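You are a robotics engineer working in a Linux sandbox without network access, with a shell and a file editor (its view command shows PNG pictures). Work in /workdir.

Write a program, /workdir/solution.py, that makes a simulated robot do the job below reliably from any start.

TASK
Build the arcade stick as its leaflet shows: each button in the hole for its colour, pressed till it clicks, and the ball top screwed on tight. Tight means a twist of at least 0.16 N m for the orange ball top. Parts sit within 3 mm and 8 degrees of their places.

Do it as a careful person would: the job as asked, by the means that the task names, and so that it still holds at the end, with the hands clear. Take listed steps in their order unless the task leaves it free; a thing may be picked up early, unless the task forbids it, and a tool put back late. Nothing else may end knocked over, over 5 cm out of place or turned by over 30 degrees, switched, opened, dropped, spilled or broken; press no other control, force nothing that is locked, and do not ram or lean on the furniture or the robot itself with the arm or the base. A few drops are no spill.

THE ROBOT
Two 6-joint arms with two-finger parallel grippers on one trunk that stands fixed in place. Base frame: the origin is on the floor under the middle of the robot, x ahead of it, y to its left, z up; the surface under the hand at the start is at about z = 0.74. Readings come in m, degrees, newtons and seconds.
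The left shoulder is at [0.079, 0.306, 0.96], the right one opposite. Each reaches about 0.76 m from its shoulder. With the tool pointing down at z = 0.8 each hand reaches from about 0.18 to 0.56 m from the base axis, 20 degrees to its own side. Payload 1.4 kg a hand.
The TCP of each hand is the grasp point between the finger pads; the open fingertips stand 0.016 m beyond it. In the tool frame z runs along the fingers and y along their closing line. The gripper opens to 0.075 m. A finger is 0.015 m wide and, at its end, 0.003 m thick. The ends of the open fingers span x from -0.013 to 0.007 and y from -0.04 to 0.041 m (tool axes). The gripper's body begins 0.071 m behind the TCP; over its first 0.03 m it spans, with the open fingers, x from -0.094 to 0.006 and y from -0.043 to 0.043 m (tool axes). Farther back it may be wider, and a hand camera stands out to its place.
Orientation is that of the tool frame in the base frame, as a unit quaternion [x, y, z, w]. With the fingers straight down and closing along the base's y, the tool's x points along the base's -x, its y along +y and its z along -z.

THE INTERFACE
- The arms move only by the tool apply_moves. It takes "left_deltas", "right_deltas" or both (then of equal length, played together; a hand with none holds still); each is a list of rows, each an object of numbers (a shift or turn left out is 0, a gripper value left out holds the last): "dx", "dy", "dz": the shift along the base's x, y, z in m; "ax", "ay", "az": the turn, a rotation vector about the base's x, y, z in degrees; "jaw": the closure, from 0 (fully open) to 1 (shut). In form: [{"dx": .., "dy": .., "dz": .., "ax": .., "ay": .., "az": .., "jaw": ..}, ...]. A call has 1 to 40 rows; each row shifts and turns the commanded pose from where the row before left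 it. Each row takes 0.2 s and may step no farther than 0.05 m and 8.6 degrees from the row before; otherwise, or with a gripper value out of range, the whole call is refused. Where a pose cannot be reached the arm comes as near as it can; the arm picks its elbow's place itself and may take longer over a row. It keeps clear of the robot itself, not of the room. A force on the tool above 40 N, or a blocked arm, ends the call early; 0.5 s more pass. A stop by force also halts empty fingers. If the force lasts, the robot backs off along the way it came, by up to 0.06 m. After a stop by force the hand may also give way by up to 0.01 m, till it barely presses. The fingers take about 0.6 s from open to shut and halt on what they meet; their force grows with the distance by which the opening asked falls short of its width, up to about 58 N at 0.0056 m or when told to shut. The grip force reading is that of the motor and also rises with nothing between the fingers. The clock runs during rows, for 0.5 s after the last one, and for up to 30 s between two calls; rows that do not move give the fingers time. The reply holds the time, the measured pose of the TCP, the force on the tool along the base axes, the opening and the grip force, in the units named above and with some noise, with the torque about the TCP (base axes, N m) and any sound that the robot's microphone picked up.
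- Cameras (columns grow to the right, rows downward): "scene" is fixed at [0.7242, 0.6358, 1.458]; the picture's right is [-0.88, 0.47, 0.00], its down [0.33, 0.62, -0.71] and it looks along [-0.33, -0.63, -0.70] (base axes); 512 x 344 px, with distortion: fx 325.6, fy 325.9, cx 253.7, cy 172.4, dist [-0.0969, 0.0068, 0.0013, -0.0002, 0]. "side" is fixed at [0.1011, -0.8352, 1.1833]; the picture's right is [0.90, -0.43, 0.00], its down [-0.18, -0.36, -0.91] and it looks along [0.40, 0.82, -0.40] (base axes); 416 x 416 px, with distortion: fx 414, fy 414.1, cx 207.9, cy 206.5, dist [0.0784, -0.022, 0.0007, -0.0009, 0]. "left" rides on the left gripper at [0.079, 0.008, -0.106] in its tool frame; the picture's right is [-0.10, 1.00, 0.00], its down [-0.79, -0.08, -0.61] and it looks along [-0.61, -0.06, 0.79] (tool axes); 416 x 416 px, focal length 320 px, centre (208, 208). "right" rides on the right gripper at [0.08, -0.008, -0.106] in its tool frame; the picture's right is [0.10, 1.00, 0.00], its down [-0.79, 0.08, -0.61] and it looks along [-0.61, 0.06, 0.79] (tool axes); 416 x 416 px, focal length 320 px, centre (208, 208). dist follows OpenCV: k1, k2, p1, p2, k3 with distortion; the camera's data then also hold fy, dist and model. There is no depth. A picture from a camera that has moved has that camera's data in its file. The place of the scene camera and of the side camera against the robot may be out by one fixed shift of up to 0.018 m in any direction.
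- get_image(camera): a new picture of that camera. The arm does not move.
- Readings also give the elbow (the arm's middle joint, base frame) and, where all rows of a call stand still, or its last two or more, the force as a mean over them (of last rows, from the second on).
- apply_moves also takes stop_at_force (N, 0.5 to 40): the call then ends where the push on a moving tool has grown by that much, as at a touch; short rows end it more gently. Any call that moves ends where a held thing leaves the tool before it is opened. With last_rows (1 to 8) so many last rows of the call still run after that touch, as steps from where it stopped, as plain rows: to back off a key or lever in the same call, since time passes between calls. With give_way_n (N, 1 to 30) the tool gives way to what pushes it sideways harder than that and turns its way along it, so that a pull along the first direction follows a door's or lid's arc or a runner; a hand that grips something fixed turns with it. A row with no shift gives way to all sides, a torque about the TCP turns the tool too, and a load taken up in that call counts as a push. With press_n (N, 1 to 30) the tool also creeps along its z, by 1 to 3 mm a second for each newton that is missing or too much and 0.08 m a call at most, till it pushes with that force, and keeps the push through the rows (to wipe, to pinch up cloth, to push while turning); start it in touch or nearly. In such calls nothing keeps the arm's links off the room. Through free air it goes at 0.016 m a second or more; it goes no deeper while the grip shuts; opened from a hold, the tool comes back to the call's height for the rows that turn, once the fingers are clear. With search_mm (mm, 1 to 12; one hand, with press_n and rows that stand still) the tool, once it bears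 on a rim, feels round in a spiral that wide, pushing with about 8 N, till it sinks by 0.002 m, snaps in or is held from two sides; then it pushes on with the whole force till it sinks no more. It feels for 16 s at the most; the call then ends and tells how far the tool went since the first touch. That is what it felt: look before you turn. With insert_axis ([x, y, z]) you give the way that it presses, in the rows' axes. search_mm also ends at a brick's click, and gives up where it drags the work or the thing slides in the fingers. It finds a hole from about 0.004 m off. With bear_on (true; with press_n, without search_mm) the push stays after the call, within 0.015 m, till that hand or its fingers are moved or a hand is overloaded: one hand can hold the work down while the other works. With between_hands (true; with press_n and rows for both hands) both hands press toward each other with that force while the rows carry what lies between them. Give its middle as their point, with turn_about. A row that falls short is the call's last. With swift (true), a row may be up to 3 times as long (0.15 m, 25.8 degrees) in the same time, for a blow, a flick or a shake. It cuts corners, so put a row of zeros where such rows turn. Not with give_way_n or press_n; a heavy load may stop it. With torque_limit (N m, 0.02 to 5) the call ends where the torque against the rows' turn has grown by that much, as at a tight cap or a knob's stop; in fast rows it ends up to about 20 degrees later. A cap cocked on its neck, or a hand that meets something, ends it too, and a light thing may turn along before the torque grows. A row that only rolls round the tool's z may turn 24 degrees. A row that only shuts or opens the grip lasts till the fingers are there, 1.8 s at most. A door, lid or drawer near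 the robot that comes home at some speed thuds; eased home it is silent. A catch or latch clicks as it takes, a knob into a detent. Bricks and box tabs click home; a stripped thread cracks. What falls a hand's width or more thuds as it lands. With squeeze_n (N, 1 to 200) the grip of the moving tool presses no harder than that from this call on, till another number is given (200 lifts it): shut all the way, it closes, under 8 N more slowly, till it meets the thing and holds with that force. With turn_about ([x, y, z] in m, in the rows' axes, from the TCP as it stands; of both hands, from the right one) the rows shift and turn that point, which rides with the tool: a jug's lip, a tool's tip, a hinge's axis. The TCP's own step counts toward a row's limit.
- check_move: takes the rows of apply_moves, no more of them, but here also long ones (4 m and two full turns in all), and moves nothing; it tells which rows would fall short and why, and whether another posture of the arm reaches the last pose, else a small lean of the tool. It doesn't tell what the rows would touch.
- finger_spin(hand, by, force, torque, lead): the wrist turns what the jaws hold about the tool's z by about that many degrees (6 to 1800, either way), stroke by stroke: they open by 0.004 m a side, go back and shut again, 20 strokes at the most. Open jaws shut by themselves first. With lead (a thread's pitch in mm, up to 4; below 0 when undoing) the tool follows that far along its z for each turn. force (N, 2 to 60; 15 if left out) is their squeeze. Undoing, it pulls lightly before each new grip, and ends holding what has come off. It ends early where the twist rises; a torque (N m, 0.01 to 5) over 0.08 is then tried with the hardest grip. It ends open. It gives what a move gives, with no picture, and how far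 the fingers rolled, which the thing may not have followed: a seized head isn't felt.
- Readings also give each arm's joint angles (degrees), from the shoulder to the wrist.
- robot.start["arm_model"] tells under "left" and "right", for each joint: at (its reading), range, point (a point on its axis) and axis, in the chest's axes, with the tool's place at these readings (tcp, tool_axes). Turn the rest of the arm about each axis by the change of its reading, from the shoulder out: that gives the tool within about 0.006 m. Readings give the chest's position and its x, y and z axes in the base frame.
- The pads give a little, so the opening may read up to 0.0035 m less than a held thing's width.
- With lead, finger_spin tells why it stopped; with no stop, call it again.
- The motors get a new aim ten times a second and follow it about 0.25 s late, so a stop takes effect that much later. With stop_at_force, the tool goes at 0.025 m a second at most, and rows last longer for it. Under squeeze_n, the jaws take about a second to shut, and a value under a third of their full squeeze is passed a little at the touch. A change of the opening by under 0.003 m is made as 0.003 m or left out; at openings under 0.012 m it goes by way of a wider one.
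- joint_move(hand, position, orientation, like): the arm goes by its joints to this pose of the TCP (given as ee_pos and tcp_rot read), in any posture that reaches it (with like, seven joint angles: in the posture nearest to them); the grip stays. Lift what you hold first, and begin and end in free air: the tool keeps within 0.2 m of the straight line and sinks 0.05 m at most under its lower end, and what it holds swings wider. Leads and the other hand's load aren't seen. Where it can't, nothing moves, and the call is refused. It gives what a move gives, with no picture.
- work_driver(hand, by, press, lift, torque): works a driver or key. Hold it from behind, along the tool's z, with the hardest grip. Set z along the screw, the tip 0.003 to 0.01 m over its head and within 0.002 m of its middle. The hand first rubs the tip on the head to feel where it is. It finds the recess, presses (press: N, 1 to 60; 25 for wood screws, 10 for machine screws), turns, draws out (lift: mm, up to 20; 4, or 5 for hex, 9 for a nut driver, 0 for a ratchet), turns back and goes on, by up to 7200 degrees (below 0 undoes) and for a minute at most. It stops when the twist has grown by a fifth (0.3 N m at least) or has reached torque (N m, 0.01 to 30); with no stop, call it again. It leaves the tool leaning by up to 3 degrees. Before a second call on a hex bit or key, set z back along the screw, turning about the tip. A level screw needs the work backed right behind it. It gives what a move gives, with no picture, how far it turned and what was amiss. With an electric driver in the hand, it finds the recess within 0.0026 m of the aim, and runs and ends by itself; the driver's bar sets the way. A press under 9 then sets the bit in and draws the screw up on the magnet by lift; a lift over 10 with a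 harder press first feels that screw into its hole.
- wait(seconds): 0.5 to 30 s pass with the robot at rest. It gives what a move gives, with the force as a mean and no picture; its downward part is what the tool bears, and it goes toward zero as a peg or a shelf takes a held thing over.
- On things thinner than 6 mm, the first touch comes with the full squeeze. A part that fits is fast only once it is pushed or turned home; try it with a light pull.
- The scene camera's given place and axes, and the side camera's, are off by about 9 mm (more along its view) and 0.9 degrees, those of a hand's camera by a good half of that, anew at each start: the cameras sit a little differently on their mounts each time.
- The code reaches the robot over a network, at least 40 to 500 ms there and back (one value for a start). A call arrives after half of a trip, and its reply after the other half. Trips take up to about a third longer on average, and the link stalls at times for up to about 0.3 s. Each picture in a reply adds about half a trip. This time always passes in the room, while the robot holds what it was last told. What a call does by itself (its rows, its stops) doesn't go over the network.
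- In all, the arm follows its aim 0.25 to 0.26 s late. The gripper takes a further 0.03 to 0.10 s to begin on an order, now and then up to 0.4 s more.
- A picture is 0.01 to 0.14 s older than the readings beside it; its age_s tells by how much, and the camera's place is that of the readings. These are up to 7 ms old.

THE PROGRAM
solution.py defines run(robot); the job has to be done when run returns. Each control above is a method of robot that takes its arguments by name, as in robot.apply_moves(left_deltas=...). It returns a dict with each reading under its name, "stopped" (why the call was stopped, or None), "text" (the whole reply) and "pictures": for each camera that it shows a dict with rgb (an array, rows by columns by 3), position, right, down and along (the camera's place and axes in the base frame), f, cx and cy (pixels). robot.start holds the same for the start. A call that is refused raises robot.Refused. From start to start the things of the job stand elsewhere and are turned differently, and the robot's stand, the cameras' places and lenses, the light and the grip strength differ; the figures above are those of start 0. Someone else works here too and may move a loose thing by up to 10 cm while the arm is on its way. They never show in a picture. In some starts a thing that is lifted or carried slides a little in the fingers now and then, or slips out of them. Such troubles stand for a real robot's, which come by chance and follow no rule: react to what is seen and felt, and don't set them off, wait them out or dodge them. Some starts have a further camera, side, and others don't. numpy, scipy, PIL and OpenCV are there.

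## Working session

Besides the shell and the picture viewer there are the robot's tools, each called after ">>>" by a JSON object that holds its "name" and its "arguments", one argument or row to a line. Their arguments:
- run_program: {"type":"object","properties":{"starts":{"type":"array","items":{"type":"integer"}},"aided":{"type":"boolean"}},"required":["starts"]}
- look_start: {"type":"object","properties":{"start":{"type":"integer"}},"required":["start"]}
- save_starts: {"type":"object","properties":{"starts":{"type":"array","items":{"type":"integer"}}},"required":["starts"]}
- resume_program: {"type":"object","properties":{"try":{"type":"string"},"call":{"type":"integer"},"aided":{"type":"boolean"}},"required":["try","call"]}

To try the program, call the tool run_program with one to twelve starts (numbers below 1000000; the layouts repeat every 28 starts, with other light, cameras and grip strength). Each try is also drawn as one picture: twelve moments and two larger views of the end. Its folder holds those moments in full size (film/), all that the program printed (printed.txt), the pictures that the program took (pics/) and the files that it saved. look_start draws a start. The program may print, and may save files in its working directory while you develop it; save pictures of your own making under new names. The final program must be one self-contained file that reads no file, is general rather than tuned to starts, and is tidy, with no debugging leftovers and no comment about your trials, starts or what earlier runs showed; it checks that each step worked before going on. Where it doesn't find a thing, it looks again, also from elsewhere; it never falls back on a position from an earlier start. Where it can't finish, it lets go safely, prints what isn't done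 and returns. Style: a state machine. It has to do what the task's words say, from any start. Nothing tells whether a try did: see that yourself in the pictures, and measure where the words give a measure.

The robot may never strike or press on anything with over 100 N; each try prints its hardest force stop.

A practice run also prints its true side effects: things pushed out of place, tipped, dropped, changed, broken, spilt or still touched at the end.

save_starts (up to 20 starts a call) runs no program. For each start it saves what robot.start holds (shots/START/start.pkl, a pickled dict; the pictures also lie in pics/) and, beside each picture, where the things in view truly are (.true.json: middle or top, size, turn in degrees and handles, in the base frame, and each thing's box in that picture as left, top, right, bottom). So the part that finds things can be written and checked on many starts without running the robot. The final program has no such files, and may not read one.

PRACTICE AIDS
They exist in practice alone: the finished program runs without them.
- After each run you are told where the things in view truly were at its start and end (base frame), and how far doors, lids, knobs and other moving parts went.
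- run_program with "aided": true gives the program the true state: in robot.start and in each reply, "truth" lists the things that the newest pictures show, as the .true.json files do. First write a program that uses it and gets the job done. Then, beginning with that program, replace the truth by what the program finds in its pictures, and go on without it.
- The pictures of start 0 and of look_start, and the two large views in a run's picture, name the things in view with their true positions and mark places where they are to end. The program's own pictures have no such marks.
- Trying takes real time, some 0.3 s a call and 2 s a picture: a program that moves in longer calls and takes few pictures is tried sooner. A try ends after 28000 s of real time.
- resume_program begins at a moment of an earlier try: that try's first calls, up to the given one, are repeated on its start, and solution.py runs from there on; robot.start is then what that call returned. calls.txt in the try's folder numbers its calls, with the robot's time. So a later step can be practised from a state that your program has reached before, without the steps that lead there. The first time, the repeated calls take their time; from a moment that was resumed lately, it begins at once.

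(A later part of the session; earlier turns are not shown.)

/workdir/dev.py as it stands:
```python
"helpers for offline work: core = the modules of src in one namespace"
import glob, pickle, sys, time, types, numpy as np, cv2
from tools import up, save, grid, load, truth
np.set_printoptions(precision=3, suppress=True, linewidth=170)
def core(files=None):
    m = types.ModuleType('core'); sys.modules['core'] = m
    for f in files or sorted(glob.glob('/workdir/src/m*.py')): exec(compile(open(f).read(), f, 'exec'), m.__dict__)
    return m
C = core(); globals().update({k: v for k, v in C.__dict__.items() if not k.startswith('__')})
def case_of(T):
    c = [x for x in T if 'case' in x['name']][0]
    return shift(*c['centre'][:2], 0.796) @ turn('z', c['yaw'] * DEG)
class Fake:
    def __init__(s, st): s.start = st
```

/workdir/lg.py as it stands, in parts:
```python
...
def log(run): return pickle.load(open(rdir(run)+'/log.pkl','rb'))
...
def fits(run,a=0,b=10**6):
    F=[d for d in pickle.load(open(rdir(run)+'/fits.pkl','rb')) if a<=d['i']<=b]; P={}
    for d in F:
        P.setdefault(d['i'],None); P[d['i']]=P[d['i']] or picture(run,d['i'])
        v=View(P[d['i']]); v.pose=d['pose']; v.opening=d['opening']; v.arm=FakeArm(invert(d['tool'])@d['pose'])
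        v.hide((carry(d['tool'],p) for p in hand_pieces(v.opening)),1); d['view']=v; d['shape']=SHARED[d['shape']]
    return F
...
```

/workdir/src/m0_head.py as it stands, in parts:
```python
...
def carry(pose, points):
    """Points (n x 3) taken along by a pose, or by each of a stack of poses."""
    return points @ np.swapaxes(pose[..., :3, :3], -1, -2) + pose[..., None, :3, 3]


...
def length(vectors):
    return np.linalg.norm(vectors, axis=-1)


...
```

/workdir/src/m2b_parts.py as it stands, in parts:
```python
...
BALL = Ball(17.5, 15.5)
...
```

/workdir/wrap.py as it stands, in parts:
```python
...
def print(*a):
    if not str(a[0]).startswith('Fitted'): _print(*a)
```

```bash
cd /workdir && python3 lg.py calls 031_start25 424 426 | cut -c1-130; python3 - <<'E'
from lg import *
L=log('031_start25')
print(np.round([[r[k] for k in ('dx','dy','dz','ax','ay','az')] for r in L[422][1]['right_deltas']],4)[[0,3,6]], L[420][2]['right_joint angles'], L[424][2]['right_joint angles'])
for a,b in ((416,421),(446,449),(472,475),(558,565)):
    for d in fits('031_start25',a,b):
        if d['state']!='pick': continue
        c=lambda p: carry(p,BALL.middle[None])[0]; tr=np.array([0.666,-0.015,0.7555]); R=d['tool'][:3,:3]
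        print(d['i'],'guess',np.round((c(d['guess'][0])-tr)@R*1e3,1),'sd',np.round(length(R.T@d['guess'][1][:3])*1e3,1),'fit',np.round((c(d['fit'])-tr)@R*1e3,1),'seen',np.round((c(d['seen'])-tr)@R*1e3,1),'u %.1f'%d['surprise'], 'dist %.0f'%(1e3*length(tr-d['pose'][:3,3])))
E
sed -n '/^def fit_model/,/^def /p' src/m2_see.py; sed -n '/^class View/,/^def /p' src/m2_see.py
```

```text
424 r 2 d [17.6  1.5 51.9]  p [675.4 -23.4 809.7] F [2.3, 0.6, -1.0] Tz 0.01 w 46.8
425 r 1 d [0. 0. 0.] jaw 0.22 p [683.2 -22.7 825.2] F [2.0, 2.2, -0.9] Tz 0.02 w 58.8
426 r 2 d [-2.4 -2.6  9.8]  p [681.1 -24.6 835. ] F [0.4, 0.2, 0.9] Tz 0.01 w 58.8
[[ 0.001  0.002 -0.002 -0.    -0.    -0.02 ]
 [ 0.001  0.002 -0.002 -0.    -0.    -0.02 ]
 [-0.     0.    -0.002  0.    -0.    -0.   ]] [15.6, 78.4, 0.0, 34.8, 22.8, 45.1, -42.1] [15.5, 81.4, 0.0, 28.5, 21.0, 43.4, -39.6]
419 guess [-1.3 -4.4  2. ] sd [3.3 6.2 4.5] fit [-0.5 -7.5  2.1] seen [-0.5 -7.5  2.4] u 1.0 dist 166
421 guess [-0.5 -7.6  2. ] sd [0.5 0.5 1. ] fit [-1.3 -9.5  3.1] seen [-1.6 -9.4  4. ] u 4.6 dist 146
447 guess [-0.3 -6.9  0.5] sd [3.5 6.8 4.9] fit [-1.  -7.   2.4] seen [-1.1 -7.   2.7] u 0.8 dist 169
449 guess [-1.  -7.   2.4] sd [0.5 0.5 1.1] fit [-1.1 -8.   0.8] seen [-0.8 -8.  -0. ] u 2.8 dist 143
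473 guess [-0.1 -5.4  0.2] sd [3.5 6.8 4.9] fit [-0.6 -6.6  2.6] seen [-0.7 -6.6  3.1] u 1.3 dist 166
475 guess [-0.6 -6.7  2.5] sd [0.5 0.5 1. ] fit [-1.1 -9.2  2.9] seen [-1.2 -9.2  3.2] u 5.4 dist 143
559 guess [-2.1  5.3  3.2] sd [2.6 4.  3.5] fit [-1.6  5.3  4.1] seen [-1.7  5.3  4.7] u 1.3 dist 176
561 guess [-1.6  5.3  4.1] sd [0.6 0.5 1.1] fit [-2.1  3.   4.3] seen [-2.3  3.   4.8] u 4.8 dist 154
563 guess [-2.1  3.   4.3] sd [0.5 0.4 0.8] fit [-2.5  3.3  4.2] seen [-2.7  3.3  4.5] u 1.3 dist 146
565 guess [-2.5  3.3  4.2] sd [0.4 0.3 0.6] fit [-2.9  3.8  4.3] seen [-3.   3.7  4.6] u 1.6 dist 143
def fit_model(views, guess, find_edges, reaches, start=None, bias=np.zeros((6, 0))):
    """Fits a model's pose to pictures.

    find_edges(view, pose, reach) looks for the model's edges within so many pixels; it begins
    at start, if that is given. The columns of bias are steps by which the model may seem off.
    """
    pose, doubt = guess.pose if start is None else start, np.c_[guess.doubt, bias]
    count, scales = doubt.shape[1], np.r_[[1 / MM] * 3, [0.5 / DEG] * 3]
    x = np.linalg.lstsq(np.vstack([doubt * scales[:, None], 0.1 * np.eye(count)]),
                        np.r_[step_between(guess.pose, pose) * scales, np.zeros(count)], None)[0]
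    for reach in reaches:
        found = [(view, find_edges(view, pose, reach)) for view in views]
        for scale in (reach / 2, reach / 4, max(reach / 8, 0.35)):
            trials = displaced(guess.pose, (x + 1e-3 * np.eye(count + 1, count, -1)) @ doubt.T)
            misses = np.concatenate([((view.project(carry(trials, edges.points)) - edges.pixels)
                                      * edges.normals).sum(-1) for view, edges in found], 1)
            miss, slope = misses[0], (misses[1:] - misses[0]) / 1e-3
            weighted = slope / (1 + (miss / scale) ** 2) / max(scale, 0.6) ** 2
            information = weighted @ slope.T + np.eye(count)
            x = x - np.linalg.solve(information, weighted @ miss + x)
        pose = displaced(guess.pose, doubt @ x)
    own = guess.doubt.shape[1]
    return Fit(displaced(guess.pose, guess.doubt @ x[:own]),
               guess.doubt @ np.linalg.cholesky(np.linalg.inv(information)[:own, :own]), pose,
               int((abs(miss) < 0.8).sum()), sum(edges.sought for _, edges in found), length(x))


# -- the fingers

def finger_points(points, opening):
class View:
    """A picture with the pose of its camera; from a hand camera, also with the arm's state."""

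    def __init__(self, picture, arm=None):
        self.rgb = np.asarray(picture['rgb'], np.float32)
        self.grey = self.rgb.mean(2)
        self.size = np.array(self.grey.shape[::-1])
        self.focal = np.array([picture['f'], picture.get('fy', picture['f'])])
        self.centre = np.array([picture['cx'], picture['cy']]) - 0.5
        self.distortion = np.array(picture.get('dist', np.zeros(5)), float)
        self.pose, self.arm = camera_pose(picture), arm
        self.hidden, self.field = np.zeros(self.grey.shape, np.uint8), None
        if arm:
            self.q = arm.chain.inverse(self.pose @ invert(arm.given_mount))
            self.opening = arm.opening
            self.relocate()

    def relocate(self):
        """Takes the camera's pose from the arm's error model, and masks the hand."""
        self.pose = self.arm.camera(self.q)
        self.hidden[:] = 0
        self.hide((carry(self.tool, piece) for piece in hand_pieces(self.opening)), BY_HAND)

    @property
    def tool(self):
        return self.pose @ invert(self.arm.mount())

    @property
    def eye(self):
        return self.pose[:3, 3]

    def project(self, points):
        """Pixels of points; those behind the camera land far outside the picture."""
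        local = (points - self.eye) @ self.pose[:3, :3]
        flat = local[..., :2] / np.maximum(local[..., 2:], 0.2 * length(local)[..., None])
        if self.distortion.any():
            k1, k2, p1, p2, k3 = self.distortion
            x, y = flat[..., 0], flat[..., 1]
            r = np.minimum(x * x + y * y, 1.5)
            gain = 1 + r * (k1 + r * (k2 + r * k3))
            flat = np.stack([x * gain + 2 * p1 * x * y + p2 * (r + 2 * x * x),
                             y * gain + 2 * p2 * x * y + p1 * (r + 2 * y * y)], -1)
        return flat * self.focal + self.centre

    def rays(self, pixels):
        matrix = np.array([[self.focal[0], 0, self.centre[0]], [0, self.focal[1], self.centre[1]],
                           [0, 0, 1]])
        flat = cv2.undistortPoints(np.reshape(pixels, (-1, 1, 2)).astype(float), matrix,
                                   self.distortion)[:, 0]
        return unit(np.c_[flat, np.ones(len(flat))] @ self.pose[:3, :3].T)

    def on_level(self, pixels, height):
        rays = self.rays(pixels)
        return self.eye + rays * (height - self.eye[2]) / np.minimum(rays[:, 2:], -1e-3)

    def hide(self, pieces, mark):
        """Masks the outlines of convex pieces."""
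        for piece in pieces:
            hull = cv2.convexHull(np.rint(self.project(piece) * 8).astype(np.int32))
            cv2.fillConvexPoly(self.hidden, hull, mark, shift=3)

    def without(self, pieces):
        """The same view with further pieces masked."""
        view = copy.copy(self)
        view.hidden = self.hidden.copy()
        view.hide(pieces, BY_THING)
        return view

    def frames(self, pixels, margin):
        return ((pixels >= margin) & (pixels <= self.size - 1 - margin)).all(-1)

    def shows(self, pixels, margin, mark=BY_HAND):
        """Whether pixels lie in the picture and clear of what is masked, from that mark on."""
        mask = cv2.dilate(self.hidden, np.ones((2 * margin + 1, 2 * margin + 1), np.uint8))
        u, v = np.moveaxis(np.rint(np.clip(pixels, 0, self.size - 1)).astype(int), -1, 0)
        return self.frames(pixels, margin) & (mask[v, u] < mark)


def sample(image, pixels, smooth=cv2.INTER_CUBIC):
```

```bash
cd /workdir && wc -l src/*.py && cat gb.sh && cat g2.py && cat src/m0_head.py src/m1_arm.py
```

```text
   182 src/m0_head.py
   286 src/m1_arm.py
   328 src/m2_see.py
   250 src/m2b_parts.py
    70 src/m2c_search.py
   264 src/m3_plan.py
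    94 src/m4_bench.py
   352 src/m4b_find.py
   305 src/m5_hand.py
   338 src/m6_builder.py
  2469 total
cd /workdir; cat src/m*.py wrap.py $1 > solution.py && python3 -c "import solution"
def main(R):
    b = Builder(R); b.run(); return b
"""Builds the arcade stick as its leaflet shows.

The program is a state machine (see Builder). It finds the case, calibrates the arms against
the rings printed on it, surveys the table for the parts, and then fits them in the leaflet's
order. Every part is measured before it is taken, in the hand, and once more where it sits.
Lengths are in metres and angles in radians, unless a name or a factor says otherwise.
"""
import copy
import itertools
from collections import Counter
from dataclasses import dataclass

import cv2
import numpy as np
from scipy import ndimage
from scipy.spatial.transform import Rotation

MM = 1e-3
DEG = np.pi / 180
UP = np.array([0.0, 0.0, 1.0])
SIDES = ('left', 'right')

# The case, in its own frame: origin in the middle of its top, x toward the buttons and
# y toward the stripes.
TABLE = 0.74
CASE_HALF = np.array([150, 100]) * MM
CASE_HEIGHT = 56 * MM
STICK = np.array([-95, 15]) * MM
SMALL_HOLES = np.array([(-125, 77), (-60, 77)]) * MM
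BIG_HOLES = np.array([(-5, 22), (36, 34), (77, 34), (118, 26),
                      (-5, -20), (36, -8), (77, -8), (118, -16)]) * MM
PEGS = np.array([(-80, -74), (80, -74)]) * MM
RINGS = ([(c, 15.55 * MM) for c in SMALL_HOLES] + [(c, 18.55 * MM) for c in BIG_HOLES]
         + [(STICK, 33.65 * MM)])
STRIPES = np.array([(-30, 141, 90.3, 5), (-20, 141, 81, 3.5)]) * MM   # x from, x to, y, width


# ---------------------------------------------------------------------------------------------
# Rigid transforms, as (stacks of) 4 x 4 matrices

def rigid(rotation, position):
    rotation, position = np.asarray(rotation, float), np.asarray(position, float)
    pose = np.zeros(np.broadcast_shapes(rotation.shape[:-2], position.shape[:-1]) + (4, 4))
    pose[..., :3, :3], pose[..., :3, 3], pose[..., 3, 3] = rotation, position, 1
    return pose


def shift(x=0.0, y=0.0, z=0.0):
    return rigid(np.eye(3), np.stack(np.broadcast_arrays(x, y, z), -1))


def turn(axis, angle):
    """A turn about the axis 'x', 'y' or 'z'."""
    i, j = {'x': (1, 2), 'y': (2, 0), 'z': (0, 1)}[axis]
    pose = np.tile(np.eye(4), np.shape(angle) + (1, 1))
    pose[..., i, i] = pose[..., j, j] = np.cos(angle)
    pose[..., j, i], pose[..., i, j] = np.sin(angle), -np.sin(angle)
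    return pose


def invert(pose):
    back = np.swapaxes(pose[..., :3, :3], -1, -2)
    return rigid(back, -(back @ pose[..., :3, 3:])[..., 0])


def carry(pose, points):
    """Points (n x 3) taken along by a pose, or by each of a stack of poses."""
    return points @ np.swapaxes(pose[..., :3, :3], -1, -2) + pose[..., None, :3, 3]


def displaced(pose, step):
    """The pose, shifted by step[:3] and turned about its own origin by step[3:] (base axes)."""
    step = np.asarray(step, float)
    spin = Rotation.from_rotvec(step[..., 3:].reshape(-1, 3)).as_matrix()
    spin = spin.reshape(step.shape[:-1] + (3, 3))
    return rigid(spin @ pose[..., :3, :3], pose[..., :3, 3] + step[..., :3])


def step_between(start, end):
    """The step for which displaced(start, step) is end."""
    spin = end[..., :3, :3] @ np.swapaxes(start[..., :3, :3], -1, -2)
    angles = Rotation.from_matrix(spin.reshape(-1, 3, 3)).as_rotvec()
    return np.concatenate([end[..., :3, 3] - start[..., :3, 3],
                           angles.reshape(spin.shape[:-1])], -1)


def length(vectors):
    return np.linalg.norm(vectors, axis=-1)


def unit(vectors):
    return vectors / (length(vectors)[..., None] + 1e-12)


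def tilt_of(pose):
    """The angle between a pose's z and the vertical."""
    return np.arccos(np.clip(pose[..., 2, 2], -1, 1))


def bearing(vector):
    return np.arctan2(vector[..., 1], vector[..., 0])


def wrap(angle):
    return (angle + np.pi) % (2 * np.pi) - np.pi


def cross_matrix(v):
    return np.array([[0, -v[2], v[1]], [v[2], 0, -v[0]], [-v[1], v[0], 0]])


def transfer(source, target):
    """Maps a step about the point source to the same motion as a step about the point target."""
    matrix = np.eye(6)
    matrix[:3, 3:] = -cross_matrix(np.asarray(target) - source)
    return matrix


def columns(*spreads):
    """Steps (as columns) along and about the base's axes, one for each spread that is not zero."""
    return np.diag(spreads)[:, np.nonzero(spreads)[0]]


@dataclass
class Guess:
    """A pose, with the steps (as columns; one standard deviation each) by which it may be off."""
    pose: np.ndarray
    doubt: np.ndarray

    def carried(self, pose):
        return Guess(pose @ self.pose, np.kron(np.eye(2), pose[:3, :3]) @ self.doubt)

    def widened(self, *doubts):
        vectors, values, _ = np.linalg.svd(np.hstack((self.doubt,) + doubts), full_matrices=False)
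        return Guess(self.pose, (vectors * values)[:, values > 1e-7])


FINGERS_DOWN = turn('y', np.pi)


def tool_pose(position, heading, pitch):
    """The tool, with its fingers leaning by pitch from straight down toward the heading."""
    return rigid(np.eye(3), position) @ turn('z', heading) @ turn('y', -pitch) @ FINGERS_DOWN


@dataclass
class Solid:
    """A box (three half sizes) or a drum along z (radius, half height) round its pose's origin."""
    pose: np.ndarray
    half: tuple

    def distance(self, points):
        local = abs((points - self.pose[:3, 3]) @ self.pose[:3, :3])
        if len(self.half) == 2:
            local = np.stack([np.hypot(local[..., 0], local[..., 1]), local[..., 2]], -1)
        beyond = local - self.half
        return length(np.maximum(beyond, 0)) + np.minimum(beyond.max(-1), 0)

    def corners(self):
        if len(self.half) == 3:
            return carry(self.pose, box_corners(np.negative(self.half), self.half))
        return carry(self.pose, np.vstack([circle(self.half[0], z * self.half[1], 16) for z in (-1, 1)]))


def box_corners(low, high):
    return np.array(list(itertools.product(*zip(low, high))), float)


def circle(radius, height, count):
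    angle = np.linspace(0, 2 * np.pi, count, endpoint=False)
    return np.c_[radius * np.cos(angle), radius * np.sin(angle), np.full(count, height)]


def drum(pose, radius, low, high):
    return Solid(pose @ shift(z=(low + high) / 2), (radius, (high - low) / 2))


def block(pose, low, high):
    low, high = np.array(low), np.array(high)
    return Solid(pose @ shift(*(low + high) / 2), tuple((high - low) / 2))


# ---------------------------------------------------------------------------------------------
# The arms: kinematics, calibration and motion

class Chain:
    """The nominal kinematics of an arm. Points in the arm's plane are complex: reach + i height."""

    def __init__(self, start, side):
        model = start['arm_model'][side]
        joints = [0, 1, 3, 4, 5, 6]
        chest = rigid(np.transpose(start['chest axes']), start['chest position'])
        points = carry(chest, np.array(model['point'])[joints])
        sense = np.array([-np.sign(model['axis'][0][2]), 1, 1, 1, 1, 1])
        at = np.array(model['at'])[joints] * sense * DEG
        axis = chest[:3, :3] @ model['axis'][5]
        wrist = points[4] + axis * ((points[5] - points[4]) @ axis)
        self.limits = np.sort(np.array(model['range'])[joints].T * sense * DEG, axis=0)
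        self.base = points[0] * [1, 1, 0]
        flat = carry(turn('z', at[0]), np.vstack([points[1:4], wrist]) - self.base) @ [1, 0, 1j]
        self.shoulder = flat[0]
        self.links = np.diff(flat) * np.exp(1j * np.cumsum(at[1:4]))
        self.first_pose = chest @ rigid(np.transpose(model['tool_axes']), model['tcp'])
        self.hand = -carry(invert(self.first_pose), wrist[None])[0]

    def flat_joints(self, q):
        """The elbow, the forearm's end and the wrist's middle in the arm's plane."""
        return self.shoulder + np.cumsum(self.links * np.exp(-1j * np.cumsum(q[..., 1:4], -1)), -1)

    def joint_places(self, q):
        flat, heading = self.flat_joints(q), -q[..., :1]
        return self.base + np.stack([flat.real * np.cos(heading), flat.real * np.sin(heading),
                                     flat.imag], -1)

    def forward(self, q):
        return (rigid(np.eye(3), self.joint_places(q)[..., 2, :]) @ turn('z', -q[..., 0])
                @ turn('y', q[..., 1:4].sum(-1) - np.pi) @ turn('x', q[..., 4] - np.pi / 2)
                @ turn('z', q[..., 5]) @ FINGERS_DOWN @ shift(*self.hand))

    def inverse(self, pose):
        """The joint angles for a pose; out of reach, those of the stretched arm."""
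        wrist = pose[..., :3, 3] - pose[..., :3, :3] @ self.hand - self.base
        q1 = -np.arctan2(wrist[..., 1], wrist[..., 0])
        m = turn('z', q1) @ pose @ FINGERS_DOWN
        total = np.arctan2(m[..., 0, 2], m[..., 2, 2]) + np.pi
        q5 = np.pi / 2 - np.arcsin(np.clip(m[..., 1, 2], -1, 1))
        q6 = np.arctan2(m[..., 1, 0], m[..., 1, 1])
        upper, fore, last = self.links
        span = length(wrist[..., :2]) + 1j * wrist[..., 2] - last * np.exp(-1j * total)
        span = span - self.shoulder
        bend = (abs(span) ** 2 - abs(upper) ** 2 - abs(fore) ** 2) / (2 * abs(upper * fore))
        q3 = np.angle(fore / upper) + np.arccos(np.clip(bend, -1, 1))
        q2 = np.angle((upper + fore * np.exp(-1j * q3)) / span)
        return np.stack([q1, q2, q3, total - q2 - q3, q5, q6], -1)

    def slack(self, q):
        """How far the joints are from their limits, and the elbow from being nearly straight."""
        to_limits = np.minimum(q - self.limits[0], self.limits[1] - q).min(-1)
        bend = q[..., 2] - np.angle(self.links[1] / self.links[0])
        return np.minimum(to_limits, (bend - 14 * DEG) / 2)

    def gravity(self, q):
        """Rough torques (N m) of the arm's weight on its joints 2 to 5."""
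        elbow, forearm, wrist = np.moveaxis(self.flat_joints(q).real, -1, 0)
        lean, roll = q[..., 1:4].sum(-1), q[..., 4]
        hand = wrist + 0.069 * np.sin(lean) * np.sin(roll)
        joints = [self.shoulder.real, elbow, forearm]
        masses = [(1.0, (joints[0] + elbow) / 2), (0.9, (elbow + forearm) / 2),
                  (0.4, (forearm + wrist) / 2), (1.05, hand)]
        torques = [sum(m * (r - joints[k]) for m, r in masses[k:]) for k in range(3)]
        return 9.81 * np.stack(torques + [-1.05 * 0.069 * np.cos(lean) * np.cos(roll)], -1)


# What lies between an arm's readings and its true pose: a step of its base, offsets of its six
# joints, the give of joints 2 to 5 per N m, and a step of its camera on the tool.
BASE, OFFSETS, GIVE, MOUNT = slice(0, 6), slice(6, 12), slice(12, 16), slice(16, 22)
ERROR_MEAN = np.r_[0, 0, 0, 0, -0.9 * DEG, 0, np.zeros(6),
                   np.array([0.05, 0.02, 0.33, 0.65]) * DEG, np.zeros(6)]
ERROR_SPREAD = np.r_[[4 * MM] * 3, np.array([0.25, 0.4, 0.4]) * DEG,
                     np.array([0.4, 0.5, 0.4, 3.3, 1.8, 3.0, 0.02, 0.04, 0.12, 0.15]) * DEG,
                     [5 * MM] * 3, [0.5 * DEG] * 3]
UNMODELLED = np.r_[[0.4 * MM] * 3, [0.07 * DEG] * 3]
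BACKLASH = 0.1 * DEG
STIFFNESS = np.array([80, 80, 80, 10, 10, 10])   # of the joints' servos, N m per radian


class Arm:
    """One arm. Poses are true ones unless they are called readings."""

    def __init__(self, link, side):
        self.link, self.side = link, side
        self.chain = Chain(link.state, side)
        self.given_mount = invert(self.chain.first_pose) @ camera_pose(link.state['pictures'][side])
        self.pivot = tool_pose(self.chain.base + [0.29, 0, 0.8], 0, 0)
        self.errors, self.error_spread = ERROR_MEAN.copy(), np.diag(ERROR_SPREAD)
        self.sightings, self.finger_fit, self.calibrated = [], None, False
        self.command, self.in_step = self.reading, False
        self.shunned = []      # poses of the tool at which something has gone wrong

    # -- the error model

    def bent(self, q, errors):
        give = errors[..., GIVE] * self.chain.gravity(q)
        return q + errors[..., OFFSETS] + np.pad(give, [(0, 0)] * (give.ndim - 1) + [(1, 1)])

    def base_pose(self, errors):
        """The arm's base, which is set so that the tool is about right at the pivot."""
        there = self.chain.forward(self.bent(self.chain.inverse(self.pivot), errors))
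        return (displaced(rigid(np.eye(3), self.pivot[:3, 3]), errors[..., BASE])
                @ rigid(np.eye(3), -there[..., :3, 3]))

    def true_pose(self, q, errors=None):
        errors = self.errors if errors is None else errors
        return self.base_pose(errors) @ self.chain.forward(self.bent(q, errors))

    def joints_for(self, pose):
        """The joint readings at which the tool truly has the pose."""
        wanted = self.chain.inverse(invert(self.base_pose(self.errors)) @ pose)
        q = wanted - self.errors[OFFSETS]
        for _ in range(2):
            q = q + wanted - self.bent(q, self.errors)
        return q

    def slack(self, q):
        bend = self.bent(q, self.errors)[..., 2] - np.angle(self.chain.links[1] / self.chain.links[0])
        return np.minimum(self.chain.slack(q), (bend - 10 * DEG) / 2)

    def mount(self, errors=None):
        return displaced(self.given_mount, (self.errors if errors is None else errors)[..., MOUNT])

    def camera(self, q, errors=None):
        return self.true_pose(q, errors) @ self.mount(errors)

    def play(self, q):
        """Steps of the camera (as columns) that the error model cannot foresee."""
        camera, tool = self.camera(q)[:3, 3], self.true_pose(q)[:3, 3]
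        return np.c_[transfer(tool, camera) * UNMODELLED,
                     transfer(self.chain.base, camera)[:, 5] * BACKLASH]

    def doubt(self, q):
        """Steps of the camera (as columns) that span all that is unknown about its pose."""
        trials = self.camera(q, self.errors + 0.1 * self.error_spread.T)
        return np.c_[10 * step_between(self.camera(q), trials).T, self.play(q)]

    def calibrate(self, case, case_spread):
        """Fits the errors to the sightings of the case and of the fingers; returns the case's pose."""
        q = np.array([s.q for s in self.sightings])
        seen = case @ np.array([s.camera for s in self.sightings])
        weights = np.array([np.linalg.inv(np.linalg.cholesky(s.noise)) for s in self.sightings])
        spread = np.r_[ERROR_SPREAD, case_spread]
        mean = np.r_[ERROR_MEAN, np.zeros(6)]

        def misfits(x):
            x = x * spread + mean
            moved = displaced(case, x[:, None, 22:]) @ invert(case) @ seen
            steps = step_between(moved, self.camera(q, x[:, None, :22]))
            steps = (weights @ steps[..., None])[..., 0]
            if self.finger_fit is None:
                return steps
            mount, weight = self.finger_fit
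            fingers = step_between(mount, self.mount(x[:, :22])) @ weight.T
            return np.concatenate([steps, fingers[:, None]], 1)

        x = np.zeros(len(mean))
        for tolerance in (1e4, 1e4, 100, 30, 30, 30):
            trials = misfits(x + 1e-3 * np.eye(len(x) + 1, len(x), -1))
            trust = 1 / np.sqrt(1 + (trials[0] ** 2).sum(-1, keepdims=True) / tolerance)
            slope = ((trials[1:] - trials[0]) * trust / 1e-3).reshape(len(x), -1)
            information = slope @ slope.T + np.eye(len(x))
            x = x - np.linalg.solve(information, slope @ (trials[0] * trust).ravel() + x)
        self.errors = (x * spread + mean)[:22]
        self.error_spread = ERROR_SPREAD[:, None] * np.linalg.cholesky(
            np.linalg.inv(information)[:22, :22])
        self.misfits = length(trials[0])
        self.calibrated = (self.misfits < 4).sum() > max(5, 0.7 * len(self.misfits))
        return displaced(case, x[22:] * case_spread)

    # -- readings

    def read(self, name):
        return self.link.state[f'{self.side}_{name}']

    @property
    def reading(self):
        return rigid(Rotation.from_quat(self.read('tcp_rot')).as_matrix(), self.read('ee_pos'))

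    @property
    def q(self):
        return self.chain.inverse(self.reading)

    @property
    def pose(self):
        return self.true_pose(self.q)

    @property
    def opening(self):
        return self.read('gripper_width')

    # -- motion

    def rows(self, steps, opening=None, **options):
        """Plays steps of the commanded pose; returns why they were stopped, if they were.

        The robot rounds each row, so what is lost in one is made up in the next.
        """
        rows, wanted, command = [], self.command, self.command
        for step in steps:
            wanted = displaced(wanted, step)
            row = np.rint(step_between(command, wanted) / ROW_UNITS / ROW_GRAIN) * ROW_GRAIN
            command = displaced(command, row * ROW_UNITS)
            rows.append(dict(zip(('dx', 'dy', 'dz', 'ax', 'ay', 'az'), row.round(4).tolist())))
        if opening is not None:
            rows[0]['jaw'] = float(np.clip(1 - opening / FULL_OPENING, 0, 1))
        for first in range(0, len(rows), 40):
            reply = self.link.call('apply_moves', **{f'{self.side}_deltas': rows[first:first + 40]},
                                   **options)
            if reply['stopped']:
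                self.command, self.in_step = self.reading, False
                return reply['stopped']
        self.command = command
        return None

    def get_in_step(self):
        """In free air, makes the robot's commanded pose and the one kept here the same again."""
        if not self.in_step:
            self.command = self.reading
            self.link.call('joint_move', hand=self.side, position=self.read('ee_pos'),
                           orientation=self.read('tcp_rot'), like=self.read('joint angles'))
            self.in_step = True

    def follow(self, path, stride=40 * MM, swing=7 * DEG, **options):
        """Goes through the joint readings of the path."""
        steps, last = [], self.command
        for pose in self.chain.forward(np.atleast_2d(path)):
            step = step_between(last, pose)
            count = int(max(length(step[:3]) / stride, length(step[3:]) / swing)) + 1
            steps += [step / count] * count
            last = pose
        return self.rows(steps, **options)

    def go(self, pose, **options):
        """Commands a pose nearby; friction leaves the tool a little short of it."""
        return self.follow(self.joints_for(pose), **options)

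    def descend(self, pose, **options):
        """Goes on down slowly, sideways first. The tool keeps its lag, so it ends at the pose."""
        step = step_between(self.reading, self.chain.forward(self.joints_for(pose)))
        count = max(int(abs(step[2]) / (2.5 * MM)), 1) + 1
        level = step * [1, 1, 0, 1, 1, 1]
        early = min(count, int(max(length(level[:3]) / (2 * MM), length(level[3:]) / DEG)) + 1)
        return self.rows([(step - level) / count + level * (k < early) / early for k in range(count)],
                         **options)

    def bear(self, poses, forces, **options):
        """Goes through poses at which the tool is held up, and pushes there with the forces."""
        q = self.joints_for(poses)
        nudged = self.chain.forward(q[:, None] + 1e-4 * np.eye(6))[..., :3, 3]
        levers = (nudged - self.chain.forward(q)[:, None, :3, 3]) / 1e-4
        torques = (levers @ np.asarray(forces)[..., None])[..., 0]
        return self.follow(q + torques / STIFFNESS, **options)

    def grip(self, opening, **options):
        """Works the fingers where the tool is, with no pull left in the joints."""
        lag = step_between(self.command, self.reading)
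        count = int(max(length(lag[:3]) / (30 * MM), length(lag[3:]) / (7 * DEG))) + 1
        self.rows([lag / count] * count)
        return self.rows([np.zeros(6)], opening=opening, **options)


ROW_UNITS = np.array([1, 1, 1, DEG, DEG, DEG])
ROW_GRAIN = np.repeat([1e-4, 0.01], 3)
FULL_OPENING = 75 * MM


class Link:
    """The robot, with its newest readings and what its microphone has picked up."""

    def __init__(self, robot):
        self.robot, self.state, self.sounds = robot, dict(robot.start), []

    def call(self, name, **arguments):
        reply = getattr(self.robot, name)(**arguments)
        self.state.update(reply)
        if reply.get('heard'):
            self.sounds.append(str(reply['heard']))
        return reply
```

```bash
cd /workdir && cat src/m3_plan.py
```

```text
# ---------------------------------------------------------------------------------------------
# Keeping clear of things

def finger_surface():
    """Points on a finger (mm), each with the room that it needs."""
    points = []
    for z in (16, 10, 3, -5, -14, -24, -36, -50, -64):
        far = np.interp(z, (-70, -20, 10, 16), (-64, -30.3, -11, -7))
        thick = np.interp(z, (-50, -28, -16, 8, 16), (23, 14.5, 8.6, 3.8, 3))
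        room = np.interp(z, (-50, 3), (5, 0))
        for t in np.linspace(0, 1, int((6.5 - far) / (7 + room * 2)) + 2):
            x = 6.5 + t * (far - 6.5)
            points.append((x, thick + t * (min(thick, 6) - thick), z, room))
            if t in (0, 1):
                points.append((x, 0, z, room))
    return np.array(points)


FINGER_SURFACE = finger_surface()
FINGER_ROOM = 12 * MM      # by which the fingers open wider than a part
BODY_BALLS = np.array([(x, y, -94, 33) for x in (-72, -44, -16) for y in (-28, 28)]
                      + [(-44, 0, -135, 55), (20, 0, -120, 14), (45, 0, -116, 12), (62, 0, -112, 12)]) * MM


def hand_balls(arm, opening):
    """Balls (x, y, z, radius) in the tool's frame that cover the hand and its camera."""
    fingers = [np.c_[points, FINGER_SURFACE[:, 3] * MM]
               for points in finger_points(FINGER_SURFACE[:, :3], opening)]
    return np.vstack(fingers + [BODY_BALLS, np.r_[arm.mount()[:3, 3], 15 * MM]])


def link_balls(arm, q):
    """Balls along the forearm and the wrist, for a stack of joint readings."""
    elbow, forearm, wrist = np.moveaxis(arm.chain.joint_places(q), -2, 0)
    places = np.stack([elbow + t * (forearm - elbow) for t in np.linspace(0, 1, 5)] + [wrist], -2)
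    return places, np.full(6, 55 * MM)


def clearance(arm, q, balls, solids, limit=20 * MM):
    """For each of a stack of joint readings, the least room between arm and things, up to limit."""
    links, link_radii = link_balls(arm, q)
    points = np.concatenate([carry(arm.true_pose(q), balls[:, :3]), links], 1)
    radii = np.r_[balls[:, 3], link_radii]
    room = np.minimum((points[..., 2] - radii).min(1) - TABLE, limit)
    low, high = (points - radii[:, None]).min(1), (points + radii[:, None]).max(1)
    for solid in solids:
        corners = solid.corners()
        near = ((low < corners.max(0) + limit) & (high > corners.min(0) - limit)).all(1) & (room > -5 * MM)
        if near.any():
            room[near] = np.minimum(room[near], (solid.distance(points[near]) - radii).min(1))
    return room


def between(arm, first, last, spacing):
    """Joint readings from first (left out) to last, no farther apart than spacing at the hand."""
    travel = abs(last - first) @ [0.6, 0.6, 0.4, 0.25, 0.2, 0.12]
    return np.linspace(first, last, int(travel / spacing) + 2)[1:]


def find_path(arm, start, goal, balls, solids):
    """Joint readings that lead clear of all things from start to goal; or None."""
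    ends = clearance(arm, np.array([start, goal]), balls, solids)
    needed = ends.min() - 1.5 * MM

    def free(first, last):
        steps = between(arm, first, last, 12 * MM)
        way = np.minimum(np.arange(1, len(steps) + 1), np.arange(len(steps))[::-1]) * 2 * MM
        return (clearance(arm, steps, balls, solids) >= np.minimum(needed + way, 18 * MM)).all()

    def ways_out(q):
        pose = arm.true_pose(q)
        inward = unit((arm.chain.base - pose[:3, 3]) * [1, 1, 0])
        steps = [(up * UP + back * inward) * MM
                 for up, back in ((40, 0), (40, 40), (80, 20), (80, 80), (0, 60), (130, 130))]
        options = arm.joints_for(np.array([shift(*step) @ pose for step in steps]))
        return [q] + [option for option in options[arm.slack(options) > DEG] if free(q, option)]

    if free(start, goal):
        corners = [start, goal]
    else:
        pairs = sorted(itertools.product(enumerate(ways_out(start)), enumerate(ways_out(goal))),
                       key=lambda pair: pair[0][0] + pair[1][0])
        routes = [[a, b] for (_, a), (_, b) in pairs]
        for (_, a), (_, b) in pairs:
            heading = -(a[0] + b[0]) / 2
            high = arm.chain.base + [0.3 * np.cos(heading), 0.3 * np.sin(heading), 1.0]
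            routes.append([a, arm.joints_for(tool_pose(high, heading, 10 * DEG)), b])
        route = next((r for r in routes if all(map(free, r, r[1:]))), None)
        if route is None:
            return None
        corners = [start] + route + [goal]
    return np.vstack([between(arm, a, b, 45 * MM) for a, b in zip(corners, corners[1:])
                      if a is not b])


def vantages(arm, balls, solids, target, nearest, count, seed):
    """Tool poses, unlike each other, from which the camera sees the target from close by."""
    rng, n = np.random.default_rng(seed), 4000
    headings = bearing(target - arm.chain.base) + rng.uniform(-80, 80, n) * DEG
    tools = (tool_pose(np.zeros(3), headings, rng.uniform(-35, 40, n) * DEG)
             @ turn('x', rng.uniform(-15, 15, n) * DEG))
    cameras, distances = tools @ arm.mount(), nearest + rng.uniform(0, 0.6, n) ** 2
    aims = unit(cameras[:, :3, 2] - 0.3 * cameras[:, :3, 1])
    tools[:, :3, 3] = (target + rng.normal(size=(n, 3)) * [1, 1, 0] * distances[:, None] / 10
                       - aims * distances[:, None] - cameras[:, :3, 3])
    q = arm.joints_for(tools)
    good = np.flatnonzero((arm.slack(q) > 4 * DEG) & (aims[:, 2] < -0.4))
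    nearest_first, good = good[np.argsort(distances[good])], []
    for batch in np.array_split(nearest_first, len(nearest_first) // 400 + 1) if len(nearest_first) else []:
        batch = batch[clearance(arm, q[batch], balls, solids, 40 * MM) > 35 * MM]
        rays = target - aims[batch, None] * np.linspace(35 * MM, distances[batch], 10).T[..., None]
        good += list(batch[np.min([solid.distance(rays) for solid in solids], (0, 2)) > 0])
        if len(good) > 120:
            break
    if not good:
        return []
    q = q[good] * [3, 2, 2, 1, 1.5, 0.7]
    chosen = [length(q - q.mean(0)).argmin()]
    while len(chosen) < min(count, len(q)):
        chosen.append(length(q[:, None] - q[chosen]).min(1).argmax())
    return list(tools[good][chosen])


# ---------------------------------------------------------------------------------------------
# Choosing how to move a part

HOVER = 50 * MM
TRANSFER_COST = 5.0
HEADING_STEP = 4 * DEG


def on_table(pose):
    return pose[..., 2, 3] < TABLE + CASE_HEIGHT - 12 * MM


def way_up(tool):
    """The direction in which the hand comes to a part and leaves: over the case, straight up."""
    return unit(UP - tool[..., :3, 2] * on_table(tool)[..., None])


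def posture_costs(arm, tools, opening, solids, care=0.0):
    """What speaks against each of a stack of tool poses; care is the extra weight of their lean."""
    costs = np.full(len(tools), np.inf)
    index = np.flatnonzero(tilt_of(tools) > np.pi - 63 * DEG)
    if len(index):
        index = index[arm.slack(arm.joints_for(tools[index])) > DEG]
    if not len(index):
        return costs
    rises = way_up(tools[index]) * np.array([0, 0.4, 1])[:, None, None] * HOVER
    q = arm.joints_for(rigid(np.eye(3), rises) @ tools[index])
    slack = arm.slack(q).min(0)
    room = clearance(arm, q.reshape(-1, 6), hand_balls(arm, opening), solids, 12 * MM).reshape(3, -1).min(0)
    lean = np.pi - tilt_of(tools[index])
    costs[index] = (3 * np.maximum(1 - slack / (8 * DEG), 0) ** 2 + 8 * (1 - room / (12 * MM)) ** 2
                    + (lean / (40 * DEG)) ** 2 + care * (lean / (30 * DEG)) ** 2
                    + ((q[0, :, 4] - np.pi / 2) / (45 * DEG)) ** 2 + (q[0, :, 5] / (100 * DEG)) ** 2
                    + np.where((room < -0.5 * MM) | (slack < 0), np.inf, 0))
    for pose in arm.shunned:
        costs += 6 * (length(step_between(pose, tools) / np.repeat([30 * MM, 20 * DEG], 3)) < 1)
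    return costs


def holding_costs(arm, shape, pose, solids, care=0.0):
    """For each grasp, what speaks against holding a part so at this pose, and the tool's pose."""
    if isinstance(shape, Turned):
        favoured = UP if 45 * DEG < tilt_of(pose) < 135 * DEG else pose[:3, 3] - arm.chain.base
        pose = pose @ turn('z', bearing(favoured @ pose[:3, :3]))
    slants = shape.slants if on_table(pose) else np.zeros(1)
    slanted = shift(*shape.middle) @ turn('x', slants) @ shift(*-shape.middle)
    tools = ((pose @ shape.likes)[:, None] @ slanted).reshape(-1, 1, 4, 4) @ shape.grasps
    costs = posture_costs(arm, tools.reshape(-1, 4, 4), shape.width + FINGER_ROOM, solids, care)
    costs = costs.reshape(tools.shape[:2]) + np.tile(abs(slants) / (2 * DEG), len(shape.likes))[:, None]
    best = costs.argmin(0), np.arange(len(shape.grasps))
    return costs[best], tools[best]


@dataclass
class Transfer:
    """One arm takes a part with the tool at a pose, and brings it to a spot or else to its seat."""
    cost: float
    arm: Arm
    take: np.ndarray
    spot: np.ndarray


def plan_transfer(arms, step, pose, seat, find_spots, solids, direct=True):
    """The first transfer on the cheapest way from where a part is to its seat.

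    The way may lead over spots: poses at which the part is set down and taken anew. Unless
    direct is true, it has to lead over one at which the part stands upright.
    """
    shape = step.shape

    def options(pose, care=0.0):
        costs, tools = zip(*(holding_costs(arm, shape, pose, solids, care) for arm in arms))
        return np.concatenate(costs), np.concatenate(tools)

    taking, takes = options(pose)
    grasping = np.tile(shape.grasp_costs, len(arms))
    seating = options(seat, step.care)[0] + grasping
    onward, goals = seating + (0 if direct else np.inf), np.full(len(seating), -1)
    spots = find_spots() if (taking + onward).min() > taking.min() + seating.min() + TRANSFER_COST + 1 else []
    if spots:
        resting = np.array([options(spot)[0] for spot in spots])
        trusted = np.array([[direct or tilt_of(spot) < DEG] for spot in spots])
        for _ in range(3):
            remaining = (resting + np.where(trusted, np.minimum(seating, onward), onward)).min(1)
            by_spot = resting + grasping + TRANSFER_COST + remaining[:, None]
            better = by_spot.min(0) < onward
            onward[better], goals[better] = by_spot.min(0)[better], by_spot.argmin(0)[better]
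    k = (taking + onward).argmin()
    return Transfer(taking[k] + onward[k], arms[k // len(shape.grasps)], takes[k],
                    spots[goals[k]] if goals[k] >= 0 else None)


def plan_delivery(arm, part, goals, solids, care=0.0):
    """The best pose of the tool at which the part that it holds is at one of the goals; or None."""
    likes = part.shape.likes
    if isinstance(part.shape, Turned):
        likes = (likes[:, None] @ turn('z', np.arange(5) * 3 * DEG)).reshape(-1, 4, 4)
    tools = (np.reshape(goals, (-1, 1, 4, 4)) @ likes @ invert(part.guess.pose)).reshape(-1, 4, 4)
    costs = posture_costs(arm, tools, part.shape.width + FINGER_ROOM, solids, care)
    return tools[costs.argmin()] if np.isfinite(costs).any() else None


def tools_about(arm, point, beyond, pitches):
    """Tool poses (pitches x headings, clockwise) that have a point so far beyond their TCP."""
    headings = bearing(point - arm.chain.base) + np.arange(27, -28, -1) * HEADING_STEP
    return tool_pose(point, headings, np.array(pitches)[:, None] * DEG) @ shift(z=-beyond)


def plan_touch(arms, point, beyond, opening, solids):
    """The arm and the tool's pose, as upright as may be, with which to get at a point; or None.

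    The first of the arms is preferred.
    """
    plans = []
    for arm in arms:
        tools = tools_about(arm, point, beyond, range(-30, 61, 5))[:, ::3].reshape(-1, 4, 4)
        costs = posture_costs(arm, tools, opening, solids, care=2) + 2 * (arm is not arms[0])
        plans += [(costs.min(), arm, tools[costs.argmin()])] * bool(np.isfinite(costs).any())
    return min(plans, key=lambda plan: plan[0])[1:] if plans else None


def plan_stroke(arms, centre, opening, solids):
    """The arm and the tool's poses for the best clockwise stroke round a ball; or None."""
    plans = []
    for arm in arms:
        for tools in tools_about(arm, centre, 7 * MM, range(-12, 50, 6)):
            costs = posture_costs(arm, tools, opening, solids)
            runs, _ = ndimage.label(costs < 5.5)
            run = runs == np.bincount(runs, runs > 0).argmax()
            if runs.any() and run.sum() > 8:
                plans.append((min(run.sum(), 40) / (2 + costs[run].mean()), arm, tools[run][-40:]))
    return max(plans, key=lambda plan: plan[0])[1:] if plans else None


def dragged(case, way):
    """About where the case ends when it is slid over the table by its shaft."""
    for _ in range(8):
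        lever = case[:3, :2] @ STICK
        spin = np.cross(lever, way / 8) / (0.14 ** 2 + lever @ lever)
        case = displaced(case, np.r_[way / 8 - np.cross(spin, lever), spin])
    return case
```

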